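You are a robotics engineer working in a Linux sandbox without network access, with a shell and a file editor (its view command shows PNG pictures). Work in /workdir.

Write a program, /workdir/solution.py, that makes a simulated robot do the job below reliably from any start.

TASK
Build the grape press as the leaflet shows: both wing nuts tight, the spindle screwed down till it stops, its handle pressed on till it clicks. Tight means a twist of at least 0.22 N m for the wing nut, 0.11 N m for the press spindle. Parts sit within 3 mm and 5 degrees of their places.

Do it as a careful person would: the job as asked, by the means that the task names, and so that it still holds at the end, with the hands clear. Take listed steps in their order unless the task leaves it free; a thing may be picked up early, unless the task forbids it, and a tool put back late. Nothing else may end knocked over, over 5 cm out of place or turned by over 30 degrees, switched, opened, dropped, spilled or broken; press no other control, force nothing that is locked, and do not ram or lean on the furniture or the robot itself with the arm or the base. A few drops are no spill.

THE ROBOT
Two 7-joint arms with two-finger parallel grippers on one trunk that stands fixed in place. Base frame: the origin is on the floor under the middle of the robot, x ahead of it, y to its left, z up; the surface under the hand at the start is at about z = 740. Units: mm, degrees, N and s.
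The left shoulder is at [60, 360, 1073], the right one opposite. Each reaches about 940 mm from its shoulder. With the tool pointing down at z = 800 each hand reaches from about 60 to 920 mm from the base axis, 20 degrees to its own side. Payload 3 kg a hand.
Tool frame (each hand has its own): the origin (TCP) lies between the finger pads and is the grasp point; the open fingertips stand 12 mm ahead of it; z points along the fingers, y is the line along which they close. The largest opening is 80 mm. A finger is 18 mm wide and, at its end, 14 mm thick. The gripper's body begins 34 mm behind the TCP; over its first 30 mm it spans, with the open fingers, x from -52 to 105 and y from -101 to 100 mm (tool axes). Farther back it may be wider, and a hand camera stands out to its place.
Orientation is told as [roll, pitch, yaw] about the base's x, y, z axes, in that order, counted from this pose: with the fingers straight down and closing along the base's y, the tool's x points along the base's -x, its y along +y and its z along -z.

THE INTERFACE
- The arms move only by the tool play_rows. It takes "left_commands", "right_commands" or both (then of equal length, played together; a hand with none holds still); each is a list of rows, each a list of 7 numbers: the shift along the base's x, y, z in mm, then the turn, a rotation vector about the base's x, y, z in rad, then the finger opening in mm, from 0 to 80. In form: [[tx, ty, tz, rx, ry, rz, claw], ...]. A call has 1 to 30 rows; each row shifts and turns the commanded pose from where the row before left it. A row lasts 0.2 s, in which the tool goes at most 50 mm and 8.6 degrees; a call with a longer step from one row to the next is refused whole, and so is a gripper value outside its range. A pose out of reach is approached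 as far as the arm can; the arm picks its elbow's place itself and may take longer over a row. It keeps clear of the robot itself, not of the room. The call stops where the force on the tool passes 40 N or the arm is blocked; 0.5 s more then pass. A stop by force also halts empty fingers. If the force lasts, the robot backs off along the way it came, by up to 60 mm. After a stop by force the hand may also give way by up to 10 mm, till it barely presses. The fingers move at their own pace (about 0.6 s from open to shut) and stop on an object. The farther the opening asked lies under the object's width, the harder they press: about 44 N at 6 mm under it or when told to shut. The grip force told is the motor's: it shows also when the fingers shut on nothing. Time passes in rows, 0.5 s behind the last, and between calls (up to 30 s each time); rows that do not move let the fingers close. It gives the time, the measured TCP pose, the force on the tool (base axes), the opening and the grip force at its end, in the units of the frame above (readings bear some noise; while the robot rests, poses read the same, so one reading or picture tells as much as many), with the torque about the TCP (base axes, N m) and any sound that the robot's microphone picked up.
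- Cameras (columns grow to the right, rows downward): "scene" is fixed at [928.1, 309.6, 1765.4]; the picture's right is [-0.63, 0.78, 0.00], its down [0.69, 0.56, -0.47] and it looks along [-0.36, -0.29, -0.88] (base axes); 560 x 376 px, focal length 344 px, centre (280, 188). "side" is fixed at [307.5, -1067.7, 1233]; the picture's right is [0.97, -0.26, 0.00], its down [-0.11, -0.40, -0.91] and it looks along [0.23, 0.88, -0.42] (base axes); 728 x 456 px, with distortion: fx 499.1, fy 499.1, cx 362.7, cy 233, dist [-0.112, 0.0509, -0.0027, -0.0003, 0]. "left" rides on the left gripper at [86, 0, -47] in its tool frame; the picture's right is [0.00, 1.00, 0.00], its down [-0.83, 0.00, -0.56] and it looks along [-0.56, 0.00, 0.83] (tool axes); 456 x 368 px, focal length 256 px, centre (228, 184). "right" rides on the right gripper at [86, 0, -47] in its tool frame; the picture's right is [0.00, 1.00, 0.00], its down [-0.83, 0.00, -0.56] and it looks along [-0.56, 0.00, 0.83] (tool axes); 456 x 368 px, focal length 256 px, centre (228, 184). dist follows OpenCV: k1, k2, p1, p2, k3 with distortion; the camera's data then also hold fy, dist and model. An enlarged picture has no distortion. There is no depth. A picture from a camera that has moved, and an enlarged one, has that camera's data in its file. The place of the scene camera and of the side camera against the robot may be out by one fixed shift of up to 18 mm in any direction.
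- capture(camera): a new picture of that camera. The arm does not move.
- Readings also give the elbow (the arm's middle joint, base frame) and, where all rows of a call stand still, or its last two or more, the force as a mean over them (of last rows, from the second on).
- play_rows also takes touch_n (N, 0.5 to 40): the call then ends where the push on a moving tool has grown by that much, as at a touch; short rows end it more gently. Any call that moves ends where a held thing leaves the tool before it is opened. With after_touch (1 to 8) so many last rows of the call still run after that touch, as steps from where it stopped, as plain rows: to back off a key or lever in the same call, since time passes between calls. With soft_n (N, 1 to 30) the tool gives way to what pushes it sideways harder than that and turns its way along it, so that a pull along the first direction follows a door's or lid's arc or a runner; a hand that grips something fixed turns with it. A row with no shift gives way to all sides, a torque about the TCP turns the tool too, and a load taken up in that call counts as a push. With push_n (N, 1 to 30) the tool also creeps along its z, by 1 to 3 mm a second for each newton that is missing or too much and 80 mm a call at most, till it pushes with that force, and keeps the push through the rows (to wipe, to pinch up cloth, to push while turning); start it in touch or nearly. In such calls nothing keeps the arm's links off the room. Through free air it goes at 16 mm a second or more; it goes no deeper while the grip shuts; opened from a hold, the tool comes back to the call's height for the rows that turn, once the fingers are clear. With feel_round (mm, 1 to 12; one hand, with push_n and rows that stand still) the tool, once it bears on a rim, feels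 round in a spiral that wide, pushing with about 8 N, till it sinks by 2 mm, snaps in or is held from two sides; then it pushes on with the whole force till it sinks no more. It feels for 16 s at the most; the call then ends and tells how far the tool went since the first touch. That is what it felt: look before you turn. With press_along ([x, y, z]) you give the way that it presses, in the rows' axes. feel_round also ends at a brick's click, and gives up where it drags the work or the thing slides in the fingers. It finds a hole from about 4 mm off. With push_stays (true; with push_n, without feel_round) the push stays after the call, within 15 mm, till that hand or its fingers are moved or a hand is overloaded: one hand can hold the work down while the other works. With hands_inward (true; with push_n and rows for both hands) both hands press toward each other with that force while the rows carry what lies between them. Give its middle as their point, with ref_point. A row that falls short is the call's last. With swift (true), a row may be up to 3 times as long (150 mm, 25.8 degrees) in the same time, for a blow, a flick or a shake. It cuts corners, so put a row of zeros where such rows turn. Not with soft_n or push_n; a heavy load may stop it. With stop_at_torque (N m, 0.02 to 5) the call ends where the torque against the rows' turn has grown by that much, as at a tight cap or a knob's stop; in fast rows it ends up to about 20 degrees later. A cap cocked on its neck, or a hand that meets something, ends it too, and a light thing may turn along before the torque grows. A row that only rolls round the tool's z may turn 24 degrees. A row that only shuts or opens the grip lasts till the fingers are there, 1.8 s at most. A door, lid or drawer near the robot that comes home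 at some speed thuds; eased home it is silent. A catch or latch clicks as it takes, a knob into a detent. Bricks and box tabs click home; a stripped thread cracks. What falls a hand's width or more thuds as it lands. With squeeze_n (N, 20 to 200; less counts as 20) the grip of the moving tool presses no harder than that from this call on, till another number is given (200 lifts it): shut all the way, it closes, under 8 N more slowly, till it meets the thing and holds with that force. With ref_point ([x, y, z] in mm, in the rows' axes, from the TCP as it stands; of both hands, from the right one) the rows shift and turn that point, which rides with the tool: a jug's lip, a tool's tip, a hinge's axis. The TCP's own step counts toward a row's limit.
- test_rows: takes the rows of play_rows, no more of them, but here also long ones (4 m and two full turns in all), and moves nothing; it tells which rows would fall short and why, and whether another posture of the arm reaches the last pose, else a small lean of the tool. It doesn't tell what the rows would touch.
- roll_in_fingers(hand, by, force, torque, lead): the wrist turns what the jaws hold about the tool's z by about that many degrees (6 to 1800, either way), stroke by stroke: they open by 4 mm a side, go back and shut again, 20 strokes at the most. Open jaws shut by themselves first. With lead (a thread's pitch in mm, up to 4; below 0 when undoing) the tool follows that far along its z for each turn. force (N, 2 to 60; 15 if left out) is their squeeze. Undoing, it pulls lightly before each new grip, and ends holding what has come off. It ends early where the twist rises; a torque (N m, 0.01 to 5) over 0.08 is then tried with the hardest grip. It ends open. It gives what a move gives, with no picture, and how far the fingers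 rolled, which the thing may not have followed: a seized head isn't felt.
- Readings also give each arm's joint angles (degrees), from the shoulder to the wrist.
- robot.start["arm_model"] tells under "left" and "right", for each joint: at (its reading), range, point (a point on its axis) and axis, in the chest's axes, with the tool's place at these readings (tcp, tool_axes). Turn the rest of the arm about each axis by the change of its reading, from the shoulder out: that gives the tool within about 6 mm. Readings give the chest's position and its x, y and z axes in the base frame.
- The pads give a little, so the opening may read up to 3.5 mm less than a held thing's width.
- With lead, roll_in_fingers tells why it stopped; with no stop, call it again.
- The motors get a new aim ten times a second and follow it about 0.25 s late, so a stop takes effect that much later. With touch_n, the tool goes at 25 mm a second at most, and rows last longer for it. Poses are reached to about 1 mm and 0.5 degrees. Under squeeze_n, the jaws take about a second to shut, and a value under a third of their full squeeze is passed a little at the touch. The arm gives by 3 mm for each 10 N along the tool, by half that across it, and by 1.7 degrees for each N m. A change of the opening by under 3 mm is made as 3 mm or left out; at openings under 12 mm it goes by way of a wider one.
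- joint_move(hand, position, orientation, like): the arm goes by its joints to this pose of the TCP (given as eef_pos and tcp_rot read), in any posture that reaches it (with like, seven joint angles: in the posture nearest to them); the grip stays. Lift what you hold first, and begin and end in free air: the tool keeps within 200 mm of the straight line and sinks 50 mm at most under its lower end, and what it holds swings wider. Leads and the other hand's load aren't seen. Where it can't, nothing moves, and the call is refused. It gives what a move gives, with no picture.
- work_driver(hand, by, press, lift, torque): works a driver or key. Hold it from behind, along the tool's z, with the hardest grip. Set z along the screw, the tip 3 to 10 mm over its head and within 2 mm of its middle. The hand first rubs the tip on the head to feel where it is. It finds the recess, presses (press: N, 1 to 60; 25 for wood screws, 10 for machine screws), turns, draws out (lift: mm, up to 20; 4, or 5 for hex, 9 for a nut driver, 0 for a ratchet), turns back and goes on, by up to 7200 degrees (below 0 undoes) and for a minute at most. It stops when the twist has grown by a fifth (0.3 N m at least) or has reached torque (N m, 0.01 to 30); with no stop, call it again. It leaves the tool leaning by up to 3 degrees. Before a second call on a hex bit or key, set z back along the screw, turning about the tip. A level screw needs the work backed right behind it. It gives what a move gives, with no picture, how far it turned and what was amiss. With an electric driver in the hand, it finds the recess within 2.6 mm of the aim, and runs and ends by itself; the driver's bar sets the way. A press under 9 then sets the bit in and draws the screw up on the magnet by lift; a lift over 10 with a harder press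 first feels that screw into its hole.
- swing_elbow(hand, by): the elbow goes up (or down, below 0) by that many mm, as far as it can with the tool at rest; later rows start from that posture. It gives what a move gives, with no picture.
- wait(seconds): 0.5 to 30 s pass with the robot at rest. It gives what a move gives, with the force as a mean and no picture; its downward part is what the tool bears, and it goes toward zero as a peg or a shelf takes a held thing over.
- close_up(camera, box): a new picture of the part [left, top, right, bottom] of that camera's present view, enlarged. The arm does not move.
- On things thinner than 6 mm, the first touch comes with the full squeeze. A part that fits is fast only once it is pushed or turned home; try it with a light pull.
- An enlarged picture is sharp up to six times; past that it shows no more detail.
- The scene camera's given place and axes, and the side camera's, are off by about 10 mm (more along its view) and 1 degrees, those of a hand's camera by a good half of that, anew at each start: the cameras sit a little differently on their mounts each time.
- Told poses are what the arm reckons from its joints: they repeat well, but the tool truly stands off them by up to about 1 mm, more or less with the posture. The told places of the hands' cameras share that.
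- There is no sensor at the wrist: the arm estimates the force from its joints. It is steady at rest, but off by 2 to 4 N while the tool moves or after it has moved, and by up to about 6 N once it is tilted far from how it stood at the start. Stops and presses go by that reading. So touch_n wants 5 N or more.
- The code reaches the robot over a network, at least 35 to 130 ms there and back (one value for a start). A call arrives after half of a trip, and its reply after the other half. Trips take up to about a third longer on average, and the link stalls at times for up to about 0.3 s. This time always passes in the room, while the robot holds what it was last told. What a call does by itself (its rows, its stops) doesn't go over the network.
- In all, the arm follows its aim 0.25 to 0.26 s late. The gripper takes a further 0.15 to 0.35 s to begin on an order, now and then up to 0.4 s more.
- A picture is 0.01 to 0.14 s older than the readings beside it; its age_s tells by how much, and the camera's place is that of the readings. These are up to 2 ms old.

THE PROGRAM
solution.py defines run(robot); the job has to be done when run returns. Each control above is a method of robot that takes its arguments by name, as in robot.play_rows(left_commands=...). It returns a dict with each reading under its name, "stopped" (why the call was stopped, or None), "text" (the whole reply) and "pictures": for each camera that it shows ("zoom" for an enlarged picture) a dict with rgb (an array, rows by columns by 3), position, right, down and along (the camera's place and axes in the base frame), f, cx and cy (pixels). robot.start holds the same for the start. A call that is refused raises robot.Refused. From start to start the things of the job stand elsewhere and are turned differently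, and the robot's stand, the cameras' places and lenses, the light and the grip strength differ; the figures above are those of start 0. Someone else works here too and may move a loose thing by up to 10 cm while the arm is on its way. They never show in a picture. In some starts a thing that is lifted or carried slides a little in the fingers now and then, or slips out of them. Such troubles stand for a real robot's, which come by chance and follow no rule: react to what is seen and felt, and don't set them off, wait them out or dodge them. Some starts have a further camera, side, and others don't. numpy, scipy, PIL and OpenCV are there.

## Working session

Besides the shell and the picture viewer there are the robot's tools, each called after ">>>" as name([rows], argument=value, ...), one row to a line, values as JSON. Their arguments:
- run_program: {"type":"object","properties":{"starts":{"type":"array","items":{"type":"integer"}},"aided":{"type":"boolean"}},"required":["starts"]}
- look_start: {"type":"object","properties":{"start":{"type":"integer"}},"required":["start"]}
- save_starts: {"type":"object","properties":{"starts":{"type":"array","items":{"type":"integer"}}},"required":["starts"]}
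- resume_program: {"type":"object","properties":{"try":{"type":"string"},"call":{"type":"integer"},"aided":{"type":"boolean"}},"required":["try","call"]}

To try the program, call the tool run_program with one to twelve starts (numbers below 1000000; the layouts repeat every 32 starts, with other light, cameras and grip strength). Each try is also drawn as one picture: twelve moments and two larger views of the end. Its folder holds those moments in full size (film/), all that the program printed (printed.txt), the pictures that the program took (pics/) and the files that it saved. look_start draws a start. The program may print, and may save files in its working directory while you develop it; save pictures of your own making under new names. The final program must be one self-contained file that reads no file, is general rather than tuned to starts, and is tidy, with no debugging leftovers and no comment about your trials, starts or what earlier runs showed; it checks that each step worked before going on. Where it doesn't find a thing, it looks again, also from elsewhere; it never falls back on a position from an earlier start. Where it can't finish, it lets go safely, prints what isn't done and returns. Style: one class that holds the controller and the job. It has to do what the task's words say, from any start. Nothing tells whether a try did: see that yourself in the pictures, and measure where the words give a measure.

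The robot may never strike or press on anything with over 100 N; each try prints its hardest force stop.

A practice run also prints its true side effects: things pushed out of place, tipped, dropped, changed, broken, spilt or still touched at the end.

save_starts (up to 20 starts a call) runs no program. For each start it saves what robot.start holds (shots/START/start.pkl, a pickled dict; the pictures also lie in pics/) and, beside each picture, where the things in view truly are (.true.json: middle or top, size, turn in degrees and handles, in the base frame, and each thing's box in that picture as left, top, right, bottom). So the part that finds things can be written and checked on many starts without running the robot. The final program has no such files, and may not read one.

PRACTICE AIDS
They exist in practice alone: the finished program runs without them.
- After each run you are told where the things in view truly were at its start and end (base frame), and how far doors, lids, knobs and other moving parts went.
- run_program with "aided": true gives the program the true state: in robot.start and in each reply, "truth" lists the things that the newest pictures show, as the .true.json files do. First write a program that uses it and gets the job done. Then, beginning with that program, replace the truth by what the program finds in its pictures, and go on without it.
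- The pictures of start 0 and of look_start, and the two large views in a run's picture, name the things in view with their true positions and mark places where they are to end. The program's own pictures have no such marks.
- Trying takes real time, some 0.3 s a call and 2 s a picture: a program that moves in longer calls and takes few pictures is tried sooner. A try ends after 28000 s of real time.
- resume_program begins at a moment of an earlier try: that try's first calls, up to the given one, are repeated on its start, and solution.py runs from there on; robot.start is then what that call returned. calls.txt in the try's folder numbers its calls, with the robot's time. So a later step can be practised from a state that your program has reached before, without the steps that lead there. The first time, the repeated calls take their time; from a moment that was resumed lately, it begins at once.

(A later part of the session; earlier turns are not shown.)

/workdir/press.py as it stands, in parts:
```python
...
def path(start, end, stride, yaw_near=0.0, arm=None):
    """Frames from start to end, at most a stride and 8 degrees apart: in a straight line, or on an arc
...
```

>>> run_program(starts=[121,122,123,124,125,126,127,128,129,130,132,133])

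```text
start 121: the program ran to its end; ended at 1321 s after 932 calls; force stops 0; side effects: none; picture: runs/038_start121/film.png
truly, at the start (base frame, mm): oak stave middle [628.0, 386.0, 787.0], turned 62.0 degrees; oak stave middle [682.0, 176.0, 787.0], turned -115.0 degrees; oak stave middle [367.0, 222.0, 787.0], turned 94.0 degrees; oak stave middle [765.0, 189.0, 787.0], turned -124.0 degrees; oak stave middle [685.0, 388.0, 787.0], turned -3.0 degrees; oak stave middle [431.0, 191.0, 787.0], turned -74.0 degrees; oak stave middle [378.0, 163.0, 787.0], turned 43.0 degrees; oak stave middle [415.0, 324.0, 787.0], turned 90.0 degrees; wooden ram middle [459.0, 101.0, 781.0], turned -106.0 degrees; iron hoop middle [650.0, -185.0, 748.0], turned -1.0 degrees; spacer sleeve middle [475.0, -39.0, 758.0], turned 149.0 degrees; spacer sleeve middle [496.0, 8.0, 758.0], turned -10.0 degrees; oak crossbeam middle [475.0, -349.0, 752.0], turned 62.0 degrees; wing nut middle [728.0, 20.0, 750.0], turned 22.0 degrees; wing nut middle [832.0, -44.0, 750.0], turned -59.0 degrees; press spindle middle [636.0, -193.0, 751.0], turned 66.0 degrees
truly, at the end (base frame, mm): oak stave middle [606.0, 96.0, 829.0], turned 158.0 degrees; oak stave middle [606.0, 4.0, 829.0], turned 23.0 degrees; oak stave middle [541.0, 31.0, 829.0], turned -68.0 degrees; oak stave middle [568.0, 4.0, 829.0], turned 158.0 degrees; oak stave middle [633.0, 31.0, 829.0], turned -113.0 degrees; oak stave middle [541.0, 69.0, 830.0], turned -112.0 degrees; oak stave middle [568.0, 96.0, 829.0], turned 22.0 degrees; oak stave middle [633.0, 69.0, 830.0], turned 112.0 degrees; wooden ram middle [587.0, 51.0, 845.0], turned -106.0 degrees; iron hoop middle [588.0, 50.0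, 869.0], turned 90.0 degrees; spacer sleeve middle [587.0, -47.0, 873.0], turned 67.0 degrees; spacer sleeve middle [587.0, 148.0, 873.0], turned -9.0 degrees; oak crossbeam middle [588.0, 50.0, 903.0], turned 90.0 degrees; wing nut middle [587.0, 148.0, 919.0], turned -163.0 degrees; wing nut middle [587.0, -48.0, 919.0], turned 157.0 degrees; press spindle middle [588.0, 50.0, 930.0], turned -135.0 degrees
The press is built.

start 122: the program ran to its end; ended at 1818 s after 1292 calls; force stops 0; side effects: none; picture: runs/038_start122/film.png
truly, at the start (base frame, mm): oak stave middle [393.0, 212.0, 787.0], turned 80.0 degrees; oak stave middle [663.0, 213.0, 787.0], turned -104.0 degrees; oak stave middle [579.0, 350.0, 787.0], turned -100.0 degrees; oak stave middle [713.0, 250.0, 787.0], turned -107.0 degrees; oak stave middle [478.0, 58.0, 747.0], turned 3.0 degrees; oak stave middle [744.0, 42.0, 787.0], turned 86.0 degrees; oak stave middle [508.0, 275.0, 799.0], turned 85.0 degrees; oak stave middle [619.0, 114.0, 787.0], turned 155.0 degrees; wooden ram middle [686.0, 376.0, 781.0], turned 94.0 degrees; iron hoop middle [726.0, -221.0, 748.0], turned 31.0 degrees; spacer sleeve middle [364.0, -316.0, 758.0], turned -9.0 degrees; spacer sleeve middle [470.0, -168.0, 758.0], turned 63.0 degrees; oak crossbeam middle [424.0, -347.0, 752.0], turned -97.0 degrees; wing nut middle [546.0, -486.0, 750.0], turned -18.0 degrees; wing nut middle [555.0, -349.0, 750.0], turned -75.0 degrees; press spindle middle [824.0, -199.0, 754.0], turned -50.0 degrees
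truly, at the end (base frame, mm): oak stave middle [633.0, -31.0, 829.0], turned 112.0 degrees; oak stave middle [541.0, -31.0, 829.0], turned -112.0 degrees; oak stave middle [633.0, -69.0, 829.0], turned 68.0 degrees; oak stave middle [568.0, -96.0, 829.0], turned -23.0 degrees; oak stave middle [606.0, -96.0, 829.0], turned -157.0 degrees; oak stave middle [541.0, -69.0, 829.0], turned 113.0 degrees; oak stave middle [606.0, -3.0, 829.0], turned 157.0 degrees; oak stave middle [568.0, -4.0, 829.0], turned -157.0 degrees; wooden ram middle [587.0, -49.0, 845.0], turned 139.0 degrees; iron hoop middle [587.0, -50.0, 869.0], turned 90.0 degrees; spacer sleeve middle [587.0, 48.0, 873.0], turned -159.0 degrees; spacer sleeve middle [587.0, -147.0, 873.0], turned 63.0 degrees; oak crossbeam middle [587.0, -50.0, 903.0], turned -90.0 degrees; wing nut middle [587.0, -148.0, 919.0], turned -22.0 degrees; wing nut middle [587.0, 48.0, 919.0], turned -104.0 degrees; press spindle middle [587.0, -50.0, 930.0], turned -75.0 degrees
The press is built.

start 123: the program ran to its end; ended at 1474 s after 961 calls; force stops 0; side effects: none; picture: runs/038_start123/film.png
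truly, at the start (base frame, mm): oak stave middle [391.0, 249.0, 787.0], turned -174.0 degrees; oak stave middle [765.0, 330.0, 787.0], turned -163.0 degrees; oak stave middle [563.0, 231.0, 787.0], turned 179.0 degrees; oak stave middle [691.0, 133.0, 787.0], turned -153.0 degrees; oak stave middle [369.0, 387.0, 747.0], turned -77.0 degrees; oak stave middle [488.0, 225.0, 787.0], turned -86.0 degrees; oak stave middle [512.0, 436.0, 799.0], turned 69.0 degrees; oak stave middle [417.0, 498.0, 787.0], turned 150.0 degrees; wooden ram middle [658.0, 361.0, 781.0], turned 95.0 degrees; iron hoop middle [704.0, -123.0, 748.0], turned -68.0 degrees; spacer sleeve middle [691.0, 58.0, 758.0], turned 65.0 degrees; spacer sleeve middle [442.0, 27.0, 758.0], turned -157.0 degrees; oak crossbeam middle [429.0, -160.0, 752.0], turned 96.0 degrees; wing nut middle [758.0, 86.0, 750.0], turned 180.0 degrees; wing nut middle [424.0, 177.0, 750.0], turned -129.0 degrees; press spindle middle [769.0, -335.0, 751.0], turned -3.0 degrees
truly, at the end (base frame, mm): oak stave middle [541.0, 119.0, 829.0], turned 67.0 degrees; oak stave middle [541.0, 81.0, 829.0], turned 112.0 degrees; oak stave middle [606.0, 146.0, 829.0], turned -22.0 degrees; oak stave middle [633.0, 81.0, 829.0], turned -113.0 degrees; oak stave middle [633.0, 119.0, 830.0], turned 112.0 degrees; oak stave middle [568.0, 146.0, 829.0], turned 23.0 degrees; oak stave middle [606.0, 54.0, 829.0], turned 22.0 degrees; oak stave middle [568.0, 54.0, 829.0], turned -23.0 degrees; wooden ram middle [586.0, 99.0, 845.0], turned -55.0 degrees; iron hoop middle [587.0, 100.0, 869.0], turned 90.0 degrees; spacer sleeve middle [586.0, 2.0, 873.0], turned -85.0 degrees; spacer sleeve middle [587.0, 198.0, 873.0],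 turned 56.0 degrees; oak crossbeam middle [587.0, 100.0, 903.0], turned 90.0 degrees; wing nut middle [587.0, 198.0, 919.0], turned -159.0 degrees; wing nut middle [587.0, 2.0, 919.0], turned -18.0 degrees; press spindle middle [587.0, 100.0, 930.0], turned -60.0 degrees
The press is built.

start 124: the program ran to its end; ended at 1538 s after 1071 calls; force stops 0; side effects: none; picture: runs/038_start124/film.png
truly, at the start (base frame, mm): oak stave middle [487.0, 344.0, 787.0], turned -112.0 degrees; oak stave middle [437.0, 367.0, 787.0], turned -31.0 degrees; oak stave middle [542.0, 427.0, 787.0], turned 40.0 degrees; oak stave middle [653.0, 336.0, 787.0], turned 127.0 degrees; oak stave middle [689.0, 273.0, 787.0], turned 140.0 degrees; oak stave middle [821.0, 92.0, 787.0], turned 169.0 degrees; oak stave middle [755.0, 138.0, 787.0], turned -65.0 degrees; oak stave middle [537.0, 137.0, 787.0], turned 135.0 degrees; wooden ram middle [794.0, -72.0, 781.0], turned 38.0 degrees; iron hoop middle [727.0, -254.0, 748.0], turned -96.0 degrees; spacer sleeve middle [736.0, -463.0, 758.0], turned -126.0 degrees; spacer sleeve middle [568.0, -229.0, 758.0], turned -124.0 degrees; oak crossbeam middle [468.0, -270.0, 752.0], turned -94.0 degrees; wing nut middle [473.0, -13.0, 750.0], turned -157.0 degrees; wing nut middle [419.0, -70.0, 750.0], turned -67.0 degrees; press spindle middle [446.0, -72.0, 756.0], turned 66.0 degrees
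truly, at the end (base frame, mm): oak stave middle [656.0, -46.0, 829.0], turned -157.0 degrees; oak stave middle [618.0, -46.0, 829.0], turned 157.0 degrees; oak stave middle [591.0, 19.0, 829.0], turned 67.0 degrees; oak stave middle [683.0, -20.0, 829.0], turned 67.0 degrees; oak stave middle [591.0, -20.0, 829.0], turned 112.0 degrees; oak stave middle [656.0, 46.0, 829.0], turned -23.0 degrees; oak stave middle [618.0, 46.0, 829.0], turned 22.0 degrees; oak stave middle [683.0, 19.0, 829.0], turned -68.0 degrees; wooden ram middle [638.0, 0.0, 845.0], turned 71.0 degrees; iron hoop middle [637.0, 0.0, 869.0], turned -90.0 degrees; spacer sleeve middle [636.0, -98.0, 873.0], turned -127.0 degrees; spacer sleeve middle [637.0, 98.0, 873.0], turned -124.0 degrees; oak crossbeam middle [637.0, 0.0, 903.0], turned -90.0 degrees; wing nut middle [637.0, -98.0, 919.0], turned 7.0 degrees; wing nut middle [637.0, 98.0, 919.0], turned -77.0 degrees; press spindle middle [637.0, 0.0, 930.0], turned -59.0 degrees
The press is built.

start 125: the program ran to its end; ended at 1559 s after 1049 calls; force stops 0; side effects: none; picture: runs/038_start125/film.png
truly, at the start (base frame, mm): oak stave middle [576.0, 577.0, 787.0], turned -52.0 degrees; oak stave middle [430.0, 445.0, 787.0], turned -25.0 degrees; oak stave middle [595.0, 297.0, 787.0], turned 159.0 degrees; oak stave middle [733.0, 194.0, 787.0], turned 52.0 degrees; oak stave middle [754.0, 497.0, 787.0], turned 85.0 degrees; oak stave middle [801.0, 341.0, 787.0], turned 30.0 degrees; oak stave middle [649.0, 461.0, 787.0], turned -109.0 degrees; oak stave middle [429.0, 230.0, 787.0], turned -143.0 degrees; wooden ram middle [701.0, 307.0, 781.0], turned -1.0 degrees; iron hoop middle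 [834.0, -28.0, 748.0], turned -11.0 degrees; spacer sleeve middle [589.0, -174.0, 758.0], turned 46.0 degrees; spacer sleeve middle [538.0, -244.0, 758.0], turned -7.0 degrees; oak crossbeam middle [496.0, -74.0, 752.0], turned -111.0 degrees; wing nut middle [708.0, -124.0, 750.0], turned 27.0 degrees; wing nut middle [650.0, -29.0, 750.0], turned -160.0 degrees; press spindle middle [827.0, -162.0, 751.0], turned -54.0 degrees
truly, at the end (base frame, mm): oak stave middle [591.0, 169.0, 829.0], turned 68.0 degrees; oak stave middle [618.0, 196.0, 829.0], turned -158.0 degrees; oak stave middle [656.0, 104.0, 829.0], turned 23.0 degrees; oak stave middle [683.0, 169.0, 829.0], turned 112.0 degrees; oak stave middle [656.0, 196.0, 829.0], turned -22.0 degrees; oak stave middle [591.0, 131.0, 829.0], turned -68.0 degrees; oak stave middle [683.0, 130.0, 829.0], turned -113.0 degrees; oak stave middle [618.0, 104.0, 829.0], turned 158.0 degrees; wooden ram middle [638.0, 150.0, 845.0], turned -152.0 degrees; iron hoop middle [637.0, 150.0, 869.0], turned -90.0 degrees; spacer sleeve middle [637.0, 52.0, 873.0], turned -104.0 degrees; spacer sleeve middle [637.0, 248.0, 873.0], turned -155.0 degrees; oak crossbeam middle [637.0, 149.0, 903.0], turned -90.0 degrees; wing nut middle [637.0, 52.0, 919.0], turned -20.0 degrees; wing nut middle [637.0, 248.0, 919.0], turned -65.0 degrees; press spindle middle [637.0, 149.0, 930.0], turned 135.0 degrees
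The press is built.

start 126: the program ran to its end; ended at 1842 s after 1259 calls; force stops 0; side effects: none; picture: runs/038_start126/film.png
truly, at the start (base frame, mm): oak stave middle [657.0, 164.0, 787.0], turned -87.0 degrees; oak stave middle [447.0, 167.0, 787.0], turned -37.0 degrees; oak stave middle [517.0, 30.0, 787.0], turned 144.0 degrees; oak stave middle [473.0, 4.0, 787.0], turned 55.0 degrees; oak stave middle [751.0, 112.0, 787.0], turned 174.0 degrees; oak stave middle [541.0, 211.0, 799.0], turned 112.0 degrees; oak stave middle [678.0, 345.0, 787.0], turned -117.0 degrees; oak stave middle [587.0, 434.0, 787.0], turned 70.0 degrees; wooden ram middle [746.0, 209.0, 781.0], turned 168.0 degrees; iron hoop middle [657.0, -176.0, 748.0], turned -79.0 degrees; spacer sleeve middle [492.0, -90.0, 758.0], turned 84.0 degrees; spacer sleeve middle [795.0, 2.0, 758.0], turned 7.0 degrees; oak crossbeam middle [456.0, -250.0, 752.0], turned -88.0 degrees; wing nut middle [689.0, -483.0, 750.0], turned -14.0 degrees; wing nut middle [695.0, -295.0, 750.0], turned 77.0 degrees; press spindle middle [785.0, -254.0, 751.0], turned -20.0 degrees
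truly, at the end (base frame, mm): oak stave middle [618.0, -46.0, 829.0], turned -21.0 degrees; oak stave middle [618.0, 46.0, 829.0], turned -158.0 degrees; oak stave middle [656.0, -46.0, 830.0], turned 23.0 degrees; oak stave middle [656.0, 46.0, 829.0], turned 157.0 degrees; oak stave middle [591.0, -19.0, 829.0], turned -67.0 degrees; oak stave middle [683.0, 19.0, 829.0], turned 112.0 degrees; oak stave middle [591.0, 19.0, 829.0], turned -113.0 degrees; oak stave middle [683.0, -19.0, 829.0], turned 67.0 degrees; wooden ram middle [637.0, 0.0, 845.0], turned -162.0 degrees; iron hoop middle [637.0, 0.0, 869.0], turned -90.0 degrees; spacer sleeve middle [637.0, -98.0, 873.0], turned 9.0 degrees; spacer sleeve middle [637.0, 98.0, 873.0], turned 97.0 degrees; oak crossbeam middle [637.0, -1.0, 903.0], turned -90.0 degrees; wing nut middle [637.0, -98.0, 919.0], turned 165.0 degrees; wing nut middle [637.0, 98.0, 919.0], turned -18.0 degrees; press spindle middle [637.0, -1.0, 930.0], turned 105.0 degrees
The press is built.

start 127: the program ran to its end; ended at 1368 s after 903 calls; force stops 0; side effects: none; picture: runs/038_start127/film.png
truly, at the start (base frame, mm): oak stave middle [543.0, 50.0, 787.0], turned 74.0 degrees; oak stave middle [316.0, 153.0, 787.0], turned -129.0 degrees; oak stave middle [456.0, 298.0, 787.0], turned -2.0 degrees; oak stave middle [609.0, 235.0, 787.0], turned -142.0 degrees; oak stave middle [467.0, 40.0, 787.0], turned 151.0 degrees; oak stave middle [311.0, -34.0, 787.0], turned 90.0 degrees; oak stave middle [596.0, 302.0, 787.0], turned -12.0 degrees; oak stave middle [431.0, -73.0, 787.0], turned 132.0 degrees; wooden ram middle [652.0, 137.0, 781.0], turned -30.0 degrees; iron hoop middle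 [685.0, -105.0, 748.0], turned -60.0 degrees; spacer sleeve middle [532.0, -236.0, 758.0], turned 147.0 degrees; spacer sleeve middle [405.0, -231.0, 758.0], turned -177.0 degrees; oak crossbeam middle [341.0, -249.0, 752.0], turned -89.0 degrees; wing nut middle [406.0, -188.0, 750.0], turned 15.0 degrees; wing nut middle [641.0, -253.0, 750.0], turned -161.0 degrees; press spindle middle [689.0, -336.0, 751.0], turned -102.0 degrees
truly, at the end (base frame, mm): oak stave middle [518.0, -146.0, 829.0], turned 158.0 degrees; oak stave middle [583.0, -80.0, 829.0], turned 113.0 degrees; oak stave middle [491.0, -81.0, 829.0], turned -112.0 degrees; oak stave middle [583.0, -119.0, 829.0], turned 67.0 degrees; oak stave middle [491.0, -119.0, 829.0], turned 113.0 degrees; oak stave middle [556.0, -146.0, 829.0], turned 22.0 degrees; oak stave middle [556.0, -54.0, 829.0], turned -23.0 degrees; oak stave middle [518.0, -54.0, 829.0], turned -157.0 degrees; wooden ram middle [537.0, -101.0, 845.0], turned 0.0 degrees; iron hoop middle [537.0, -100.0, 869.0], turned -90.0 degrees; spacer sleeve middle [537.0, -2.0, 873.0], turned -140.0 degrees; spacer sleeve middle [538.0, -198.0, 873.0], turned 113.0 degrees; oak crossbeam middle [537.0, -101.0, 903.0], turned -90.0 degrees; wing nut middle [537.0, -198.0, 919.0], turned -159.0 degrees; wing nut middle [537.0, -2.0, 919.0], turned 163.0 degrees; press spindle middle [537.0, -101.0, 930.0], turned -45.0 degrees
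The press is built.

start 128: the program ran to its end; ended at 1324 s after 897 calls; force stops 0; side effects: none; picture: runs/038_start128/film.png
truly, at the start (base frame, mm): oak stave middle [728.0, 267.0, 787.0], turned -107.0 degrees; oak stave middle [571.0, 333.0, 787.0], turned 1.0 degrees; oak stave middle [480.0, 23.0, 787.0], turned 68.0 degrees; oak stave middle [494.0, 317.0, 787.0], turned 36.0 degrees; oak stave middle [449.0, 110.0, 787.0], turned 80.0 degrees; oak stave middle [773.0, 99.0, 787.0], turned -43.0 degrees; oak stave middle [422.0, 19.0, 787.0], turned -101.0 degrees; oak stave middle [698.0, 87.0, 787.0], turned 23.0 degrees; wooden ram middle [747.0, 177.0, 781.0], turned -173.0 degrees; iron hoop middle [824.0, -228.0, 748.0], turned 42.0 degrees; spacer sleeve middle [779.0, -16.0, 758.0], turned -32.0 degrees; spacer sleeve middle [656.0, -245.0, 758.0], turned -83.0 degrees; oak crossbeam middle [448.0, -314.0, 752.0], turned -82.0 degrees; wing nut middle [476.0, -146.0, 750.0], turned -31.0 degrees; wing nut middle [602.0, -250.0, 750.0], turned 140.0 degrees; press spindle middle [492.0, -366.0, 760.0], turned -56.0 degrees
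truly, at the end (base frame, mm): oak stave middle [683.0, -119.0, 829.0], turned -112.0 degrees; oak stave middle [618.0, -54.0, 829.0], turned -158.0 degrees; oak stave middle [591.0, -119.0, 829.0], turned -68.0 degrees; oak stave middle [656.0, -146.0, 829.0], turned -158.0 degrees; oak stave middle [683.0, -81.0, 829.0], turned 112.0 degrees; oak stave middle [618.0, -146.0, 830.0], turned -22.0 degrees; oak stave middle [656.0, -54.0, 829.0], turned 158.0 degrees; oak stave middle [591.0, -81.0, 829.0], turned 67.0 degrees; wooden ram middle [637.0, -100.0, 845.0], turned -143.0 degrees; iron hoop middle [638.0, -100.0, 869.0], turned -90.0 degrees; spacer sleeve middle [637.0, -1.0, 873.0], turned -111.0 degrees; spacer sleeve middle [637.0, -199.0, 873.0], turned -154.0 degrees; oak crossbeam middle [637.0, -100.0, 903.0], turned -90.0 degrees; wing nut middle [637.0, -2.0, 919.0], turned -22.0 degrees; wing nut middle [637.0, -198.0, 919.0], turned 157.0 degrees; press spindle middle [637.0, -100.0, 930.0], turned -59.0 degrees
The press is built.

start 129: the program ran to its end; ended at 1887 s after 1272 calls; force stops 0; side effects: none; picture: runs/038_start129/film.png
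truly, at the start (base frame, mm): oak stave middle [373.0, 464.0, 787.0], turned -115.0 degrees; oak stave middle [568.0, 508.0, 787.0], turned 146.0 degrees; oak stave middle [660.0, 223.0, 787.0], turned -171.0 degrees; oak stave middle [364.0, 143.0, 787.0], turned -106.0 degrees; oak stave middle [482.0, 227.0, 791.0], turned 103.0 degrees; oak stave middle [659.0, 420.0, 787.0], turned 120.0 degrees; oak stave middle [411.0, 205.0, 787.0], turned 154.0 degrees; oak stave middle [511.0, 544.0, 787.0], turned -3.0 degrees; wooden ram middle [673.0, 293.0, 781.0], turned -4.0 degrees; iron hoop middle [759.0, 3.0, 748.0], turned -162.0 degrees; spacer sleeve middle [578.0, -59.0, 758.0], turned 116.0 degrees; spacer sleeve middle [776.0, -311.0, 758.0], turned -172.0 degrees; oak crossbeam middle [357.0, -155.0, 752.0], turned -86.0 degrees; wing nut middle [394.0, 52.0, 750.0], turned -150.0 degrees; wing nut middle [368.0, -1.0, 750.0], turned -14.0 degrees; press spindle middle [485.0, -338.0, 751.0], turned 130.0 degrees
truly, at the end (base frame, mm): oak stave middle [518.0, 53.0, 829.0], turned -23.0 degrees; oak stave middle [556.0, 146.0, 829.0], turned 157.0 degrees; oak stave middle [583.0, 81.0, 829.0], turned -113.0 degrees; oak stave middle [583.0, 119.0, 830.0], turned -67.0 degrees; oak stave middle [518.0, 146.0, 829.0], turned -158.0 degrees; oak stave middle [491.0, 80.0, 830.0], turned 112.0 degrees; oak stave middle [491.0, 119.0, 830.0], turned 67.0 degrees; oak stave middle [557.0, 53.0, 829.0], turned 23.0 degrees; wooden ram middle [537.0, 100.0, 845.0], turned -78.0 degrees; iron hoop middle [537.0, 100.0, 869.0], turned 90.0 degrees; spacer sleeve middle [538.0, 2.0, 873.0], turned 41.0 degrees; spacer sleeve middle [537.0, 197.0, 873.0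], turned -159.0 degrees; oak crossbeam middle [537.0, 99.0, 903.0], turned -90.0 degrees; wing nut middle [537.0, 198.0, 919.0], turned 10.0 degrees; wing nut middle [537.0, 2.0, 919.0], turned -17.0 degrees; press spindle middle [537.0, 99.0, 930.0], turned -30.0 degrees
The press is built.

start 130: the program ran to its end; ended at 1523 s after 1045 calls; force stops 0; side effects: none; picture: runs/038_start130/film.png
truly, at the start (base frame, mm): oak stave middle [478.0, 420.0, 787.0], turned 74.0 degrees; oak stave middle [488.0, 293.0, 755.0], turned 80.0 degrees; oak stave middle [443.0, 167.0, 787.0], turned -79.0 degrees; oak stave middle [776.0, 419.0, 787.0], turned 85.0 degrees; oak stave middle [488.0, 507.0, 787.0], turned -32.0 degrees; oak stave middle [799.0, 270.0, 787.0], turned -7.0 degrees; oak stave middle [776.0, 64.0, 787.0], turned 26.0 degrees; oak stave middle [442.0, 33.0, 787.0], turned 135.0 degrees; wooden ram middle [717.0, 287.0, 781.0], turned 93.0 degrees; iron hoop middle [706.0, -120.0, 748.0], turned -7.0 degrees; spacer sleeve middle [574.0, -41.0, 758.0], turned -163.0 degrees; spacer sleeve middle [834.0, -92.0, 758.0], turned 27.0 degrees; oak crossbeam middle [536.0, -238.0, 752.0], turned -82.0 degrees; wing nut middle [803.0, -250.0, 750.0], turned -81.0 degrees; wing nut middle [508.0, 212.0, 750.0], turned 126.0 degrees; press spindle middle [773.0, -30.0, 751.0], turned -103.0 degrees
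truly, at the end (base frame, mm): oak stave middle [618.0, 146.0, 829.0], turned -157.0 degrees; oak stave middle [618.0, 54.0, 829.0], turned 158.0 degrees; oak stave middle [591.0, 119.0, 829.0], turned -113.0 degrees; oak stave middle [656.0, 146.0, 829.0], turned -22.0 degrees; oak stave middle [656.0, 53.0, 829.0], turned 23.0 degrees; oak stave middle [591.0, 81.0, 829.0], turned -68.0 degrees; oak stave middle [683.0, 81.0, 829.0], turned 67.0 degrees; oak stave middle [683.0, 119.0, 829.0], turned -67.0 degrees; wooden ram middle [637.0, 100.0, 845.0], turned -57.0 degrees; iron hoop middle [636.0, 100.0, 869.0], turned -90.0 degrees; spacer sleeve middle [637.0, 3.0, 873.0], turned -156.0 degrees; spacer sleeve middle [638.0, 198.0, 873.0], turned 27.0 degrees; oak crossbeam middle [637.0, 100.0, 903.0], turned 90.0 degrees; wing nut middle [637.0, 2.0, 919.0], turned 165.0 degrees; wing nut middle [637.0, 198.0, 919.0], turned 173.0 degrees; press spindle middle [637.0, 100.0, 930.0], turned -105.0 degrees
The press is built.

start 132: the program ran to its end; ended at 1563 s after 1086 calls; force stops 0; side effects: none; picture: runs/038_start132/film.png
truly, at the start (base frame, mm): oak stave middle [458.0, 270.0, 787.0], turned 6.0 degrees; oak stave middle [532.0, 504.0, 787.0], turned -102.0 degrees; oak stave middle [472.0, 468.0, 787.0], turned -143.0 degrees; oak stave middle [652.0, 266.0, 787.0], turned 155.0 degrees; oak stave middle [798.0, 279.0, 787.0], turned -119.0 degrees; oak stave middle [513.0, 156.0, 787.0], turned 103.0 degrees; oak stave middle [448.0, 218.0, 787.0], turned -48.0 degrees; oak stave middle [430.0, 48.0, 787.0], turned -172.0 degrees; wooden ram middle [763.0, 144.0, 781.0], turned 121.0 degrees; iron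 hoop middle [762.0, -159.0, 748.0], turned -101.0 degrees; spacer sleeve middle [446.0, -84.0, 758.0], turned -68.0 degrees; spacer sleeve middle [796.0, -27.0, 758.0], turned 101.0 degrees; oak crossbeam middle [522.0, -266.0, 752.0], turned -114.0 degrees; wing nut middle [636.0, -132.0, 750.0], turned 52.0 degrees; wing nut middle [476.0, 82.0, 750.0], turned -116.0 degrees; press spindle middle [740.0, 34.0, 751.0], turned 9.0 degrees
truly, at the end (base frame, mm): oak stave middle [656.0, 54.0, 830.0], turned -157.0 degrees; oak stave middle [656.0, 146.0, 830.0], turned 157.0 degrees; oak stave middle [591.0, 81.0, 829.0], turned -68.0 degrees; oak stave middle [683.0, 81.0, 830.0], turned -112.0 degrees; oak stave middle [591.0, 119.0, 829.0], turned -112.0 degrees; oak stave middle [618.0, 54.0, 829.0], turned 157.0 degrees; oak stave middle [618.0, 146.0, 829.0], turned -158.0 degrees; oak stave middle [683.0, 119.0, 830.0], turned 112.0 degrees; wooden ram middle [637.0, 100.0, 845.0], turned -28.0 degrees; iron hoop middle [636.0, 100.0, 869.0], turned -90.0 degrees; spacer sleeve middle [637.0, 197.0, 873.0], turned 140.0 degrees; spacer sleeve middle [637.0, 2.0, 873.0], turned 100.0 degrees; oak crossbeam middle [637.0, 100.0, 903.0], turned -90.0 degrees; wing nut middle [637.0, 198.0, 919.0], turned 104.0 degrees; wing nut middle [637.0, 2.0, 919.0], turned 164.0 degrees; press spindle middle [637.0, 100.0, 930.0], turned -115.0 degrees
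The press is built.

start 133: the program ran to its end; ended at 1508 s after 1049 calls; force stops 0; side effects: none; picture: runs/038_start133/film.png
truly, at the start (base frame, mm): oak stave middle [851.0, 193.0, 787.0], turned 19.0 degrees; oak stave middle [488.0, 277.0, 787.0], turned -154.0 degrees; oak stave middle [507.0, 132.0, 787.0], turned 25.0 degrees; oak stave middle [598.0, 2.0, 787.0], turned -111.0 degrees; oak stave middle [501.0, 167.0, 787.0], turned 2.0 degrees; oak stave middle [647.0, 380.0, 787.0], turned -96.0 degrees; oak stave middle [540.0, 351.0, 787.0], turned -87.0 degrees; oak stave middle [712.0, 231.0, 787.0], turned 51.0 degrees; wooden ram middle [798.0, 281.0, 781.0], turned -105.0 degrees; iron hoop middle [689.0, -271.0, 748.0], turned 30.0 degrees; spacer sleeve middle [511.0, -156.0, 758.0], turned -172.0 degrees; spacer sleeve middle [937.0, -366.0, 758.0], turned -170.0 degrees; oak crossbeam middle [512.0, -320.0, 752.0], turned -90.0 degrees; wing nut middle [881.0, -121.0, 750.0], turned -57.0 degrees; wing nut middle [538.0, -67.0, 750.0], turned 31.0 degrees; press spindle middle [605.0, -321.0, 751.0], turned -63.0 degrees
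truly, at the end (base frame, mm): oak stave middle [706.0, -4.0, 829.0], turned 158.0 degrees; oak stave middle [706.0, -96.0, 829.0], turned 22.0 degrees; oak stave middle [668.0, -96.0, 829.0], turned 158.0 degrees; oak stave middle [733.0, -31.0, 829.0], turned -68.0 degrees; oak stave middle [733.0, -69.0, 830.0], turned 67.0 degrees; oak stave middle [668.0, -4.0, 829.0], turned 23.0 degrees; oak stave middle [641.0, -31.0, 830.0], turned 68.0 degrees; oak stave middle [641.0, -69.0, 830.0], turned 113.0 degrees; wooden ram middle [687.0, -50.0, 845.0], turned -74.0 degrees; iron hoop middle [688.0, -50.0, 869.0], turned 90.0 degrees; spacer sleeve middle [687.0, -147.0, 873.0], turned 115.0 degrees; spacer sleeve middle [687.0, 48.0, 873.0], turned -170.0 degrees; oak crossbeam middle [687.0, -49.0, 903.0], turned 90.0 degrees; wing nut middle [687.0, -148.0, 919.0], turned 166.0 degrees; wing nut middle [687.0, 48.0, 919.0], turned 150.0 degrees; press spindle middle [687.0, -49.0, 930.0], turned -75.0 degrees
The press is built.
```

```bash
cd /workdir; cmp solution.py tmp/solution_038.py && echo "solution.py = 038"; ls runs/038_start122; sed -n '300,303p' runs/038_start122/calls.txt | cut -c1-200; for d in runs/038*; do echo "$d left-tool $(grep -c 'left the tool' $d/calls.txt) snap $(grep -c -i -E 'snap|click' $d/calls.txt) thud $(grep -c thud $d/calls.txt) leant $(grep -c -E 'leant|blocked' $d/calls.txt) pics $(ls $d/pics | wc -l)"; done; ls runs/038_start122/pics | tail -4; ls runs/038_start122/film
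```

```text
solution.py = 038
calls.txt
film
film.png
pics
printed.txt
solution.py
300 368.9 s play_rows
301 369.0 s capture
302 369.1 s close_up
303 369.1 s close_up
runs/038_start121 left-tool 0 snap 0 thud 0 leant 0 pics 682
runs/038_start122 left-tool 0 snap 0 thud 0 leant 0 pics 1046
runs/038_start123 left-tool 0 snap 0 thud 0 leant 0 pics 676
runs/038_start124 left-tool 0 snap 0 thud 0 leant 0 pics 798
runs/038_start125 left-tool 0 snap 0 thud 0 leant 0 pics 748
runs/038_start126 left-tool 0 snap 0 thud 0 leant 0 pics 920
runs/038_start127 left-tool 0 snap 0 thud 0 leant 0 pics 624
runs/038_start128 left-tool 0 snap 0 thud 0 leant 0 pics 646
runs/038_start129 left-tool 0 snap 0 thud 0 leant 0 pics 1042
runs/038_start130 left-tool 0 snap 0 thud 0 leant 0 pics 748
runs/038_start132 left-tool 0 snap 0 thud 0 leant 0 pics 854
runs/038_start133 left-tool 0 snap 0 thud 0 leant 0 pics 816
992_left.json
992_left.png
998_left.json
998_left.png
00_0s.png
01_51s.png
02_109s.png
03_153s.png
04_279s.png
05_428s.png
06_656s.png
07_857s.png
08_1059s.png
09_1239s.png
10_1532s.png
11_1818s.png
```

```bash
cd /workdir && cmp solution.py tmp/solution_038.py && echo same && wc -l solution.py && ls -d runs/038_* && ls runs/038_start121 runs/038_start121/film && for d in runs/038_start*; do echo "$d: $(tail -n 2 $d/printed.txt | tr '\n' '|') calls=$(wc -l < $d/calls.txt) pics=$(ls $d/pics/*.png | wc -l)"; done; ls runs/038_start121/pics | tail -n 12
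```

```text
same
2150 solution.py
runs/038_start121
runs/038_start122
runs/038_start123
runs/038_start124
runs/038_start125
runs/038_start126
runs/038_start127
runs/038_start128
runs/038_start129
runs/038_start130
runs/038_start132
runs/038_start133
runs/038_start121:
calls.txt
film
film.png
pics
printed.txt
solution.py

runs/038_start121/film:
00_0s.png
01_42s.png
02_81s.png
03_136s.png
04_226s.png
05_316s.png
06_436s.png
07_609s.png
08_804s.png
09_992s.png
10_1161s.png
11_1321s.png
runs/038_start121: The press is built.| calls=932 pics=341
runs/038_start122: The press is built.| calls=1292 pics=523
runs/038_start123: The press is built.| calls=961 pics=338
runs/038_start124: The press is built.| calls=1071 pics=399
runs/038_start125: The press is built.| calls=1049 pics=374
runs/038_start126: The press is built.| calls=1259 pics=460
runs/038_start127: The press is built.| calls=903 pics=312
runs/038_start128: The press is built.| calls=897 pics=323
runs/038_start129: The press is built.| calls=1272 pics=521
runs/038_start130: The press is built.| calls=1045 pics=374
runs/038_start132: The press is built.| calls=1086 pics=427
runs/038_start133: The press is built.| calls=1049 pics=408
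961_zoom.json
961_zoom.png
966_right.json
966_right.png
967_zoom.json
967_zoom.png
968_right.json
968_right.png
974_right.json
974_right.png
975_zoom.json
975_zoom.png
```

```bash
cd /workdir && grep -nE "open\(|pickle|imread|imwrite|np\.load|np\.save|truth|import " solution.py; grep -n "^class \|^def " solution.py; grep -niE "start [0-9]|trial|run [0-9]|debug|TODO" solution.py | head
```

```text
10:from contextlib import suppress
11:from functools import cache, partial
12:from itertools import islice, product
13:from types import SimpleNamespace as Item
15:import cv2
16:import numpy as np
17:from scipy import ndimage
18:from scipy.spatial import ConvexHull, cKDTree
19:from scipy.spatial.transform import Rotation
24:def shift(x, y=0.0, z=0.0):
30:def spin(rotvec):
36:def turn(axis, degrees):
40:def inverse(frame):
47:def carry(frame, points):
51:def rotvec_of(frame):
55:def angle_between(a, b):
59:def gap_between(a, b):
63:def tilt_of(frame):
67:def heading(vector):
71:def unit(vectors):
76:def wrap(degrees, period=360.0):
80:def nudged(frame, change, pivot):
89:def edge_samples(start, end, normal_a, normal_b, spacing, soft=False, lift=0.0):
99:def solid(points, paint, spacing=3.0, drawn=True):
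113:def slab(*levels):
118:def lathe(*levels, sides=24):
124:def outline(corners, paint, spacing=3.0, wall=None, lift=0.0):
135:def skin(pieces, spacing):
149:def shape(*pieces, spacing=3.0):
161:def hidden_by(body, points, eye):
172:def depth_in(body, points):
187:def base_shape():
204:def hoop_shape():
216:def nut_shape():
222:def handle_shape():
231:def leaflet_shape():
268:def ramp(values, low, high):
272:def tones(rgb):
277:def smoothed(rgb, blur):
281:def bench_tint(pictures):
291:def paint_likeness(paint, tone):
311:def steel_sheen(tone):
315:def restored(rgb, tint):
324:def make_view(picture, tint, mount):
336:def project(view, points):
343:def on_level(view, pixels, z):
350:def in_picture(view, pixels, border=0):
355:def unhidden(view, points, things):
368:def visible_edges(view, body, frame, others, most):
392:def edge_candidates(view, seen, reach):
422:def edge_evidence(views, body, frame, reach, others, pivot, most):
440:def agreement(evidence, moved, width):
448:def fit(views, body, frame, freedom, reach, others=(), pivot=None, mount_freedom=None, most=500):
485:def track(views, body, frame, freedom, others, pivot=None):
492:def fit_held(views, body, frame, tool, swivel, others):
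502:def freedom(slide, lift, swivel, lean, axes=np.eye(4)):
508:def mosaic(view, tiles):
518:def calibrate(views, base):
536:def paint_map(view, paint, things, bench):
567:def paint_grid(views, paint, things, bench, low, high, pitch):
587:def grid_values(grid, points):
592:def bench_top(views, base):
604:def find_leaflet(views, base):
622:def inside_by(bench, points):
628:def lying(kind, down):
634:def probes_of(kind):
654:def search_grid(grid, kind, seeds, rest):
688:def best_views(views, points, count):
697:def placed(things, but=None):
701:def middle_of(thing):
705:def near_to(thing, points, margin):
714:def prove(views, thing, reach, others, most=500):
722:def merit(thing):
730:def settled(thing):
737:def lookalikes(thing):
756:def guesses_at(grid, kinds, seeds):
765:def identify(views, grid, kinds, seeds, others, strictness):
778:def find_things(views, wanted, known, bench, low, high, strictness=1.0):
817:def tool_frame(position, yaw=0.0, pitch=0.0):
822:def tool_for_camera(position, yaw, pitch):
827:def tool_for_sight(target, distance, yaw, pitch):
832:def hand_boxes(opening):
844:def finger_shapes():
855:def box_distance(points, boxes):
861:def box_corners(boxes):
866:def arm_of(model, chest):
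874:def arm_pose(arm, joints):
888:def lean_and_yaw(frame):
895:def bearing(arm, frame):
900:def posture_for(arm, side, frame, margin=6.0):
920:def path(start, end, stride, yaw_near=0.0, arm=None):
939:def rows_of(start, frames, opening):
972:def box_skin(boxes, spacing):
982:def hand_skin(opening):
988:def wrist_skin(arm, joints):
999:def cells_of(points):
1003:def relief_of(things):
1016:def headroom(heights, points):
1020:def hand_headroom(relief, tool, opening, grade=0):
1026:def lean_of(tool):
1031:def all_grips(kind):
1038:def hand_passes(frame, kind, grip, opening):
1045:def grip_with_room(thing, grip, relief):
1060:def free_spots(relief, bench, outlines):
1071:def roll_out(kind, downs):
1080:def tipping_frames(thing):
1094:def tidied(kind, frame):
1105:def skin_of(thing):
1109:def neighbours(thing, others, reach):
1116:def catches_on(points, other, margin):
1122:def slides_free(points, slide, others):
1131:def ways_out(thing, fixed, loose):
1142:def touches_on(thing):
1181:def sits(kind, frame, place, rise=0.0):
1195:class PressBuilder:
2149:def run(robot):
469:                trials = step + np.r_[np.zeros((1, len(basis))), spread * dice.normal(size=(400, len(basis)))]
470:                step = trials[np.argmax(agreement(sample, trials @ rates[few].T, width) - 0.004 * (trials ** 2).sum(axis=1))]
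```

```bash
cd /workdir && python - <<'E'
from PIL import Image, ImageDraw
import glob,os
ds=sorted(glob.glob('runs/038_start*'))
W,H=456,368
M=Image.new('RGB',(W*4,H*3),'white')
for i,d in enumerate(ds):
    fs=[f for f in glob.glob(d+'/pics/*.png')]
    fs.sort(key=lambda f:int(os.path.basename(f).split('_')[0]))
    zs=[f for f in fs if 'zoom' in f]
    f=zs[-1]
    im=Image.open(f).convert('RGB'); im.thumbnail((W,H))
    ImageDraw.Draw(im).text((4,4),d[-3:]+' '+os.path.basename(f),fill='red')
    M.paste(im,((i%4)*W,(i//4)*H))
    print(d,os.path.basename(f),os.path.basename(fs[-1]),Image.open(d+'/film.png').size, Image.open(sorted(glob.glob(d+'/film/11_*'))[0]).size)
M.save('tmp/end038_hand.png')
E
```

```text
runs/038_start121 975_zoom.png 975_zoom.png (1280, 1000) (640, 400)
runs/038_start122 1346_zoom.png 1346_zoom.png (1280, 1000) (640, 400)
runs/038_start123 1004_zoom.png 1004_zoom.png (1280, 1000) (640, 400)
runs/038_start124 1121_zoom.png 1121_zoom.png (1280, 1000) (640, 400)
runs/038_start125 1093_zoom.png 1093_zoom.png (1280, 1000) (640, 400)
runs/038_start126 1309_zoom.png 1309_zoom.png (1280, 1000) (640, 400)
runs/038_start127 947_zoom.png 947_zoom.png (1280, 1000) (640, 400)
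runs/038_start128 946_zoom.png 946_zoom.png (1280, 1000) (640, 400)
runs/038_start129 1325_zoom.png 1325_zoom.png (1280, 1000) (640, 400)
runs/038_start130 1089_zoom.png 1089_zoom.png (1280, 1000) (640, 400)
runs/038_start132 1134_zoom.png 1134_zoom.png (1280, 1000) (640, 400)
runs/038_start133 1097_zoom.png 1097_zoom.png (1280, 1000) (640, 400)
```

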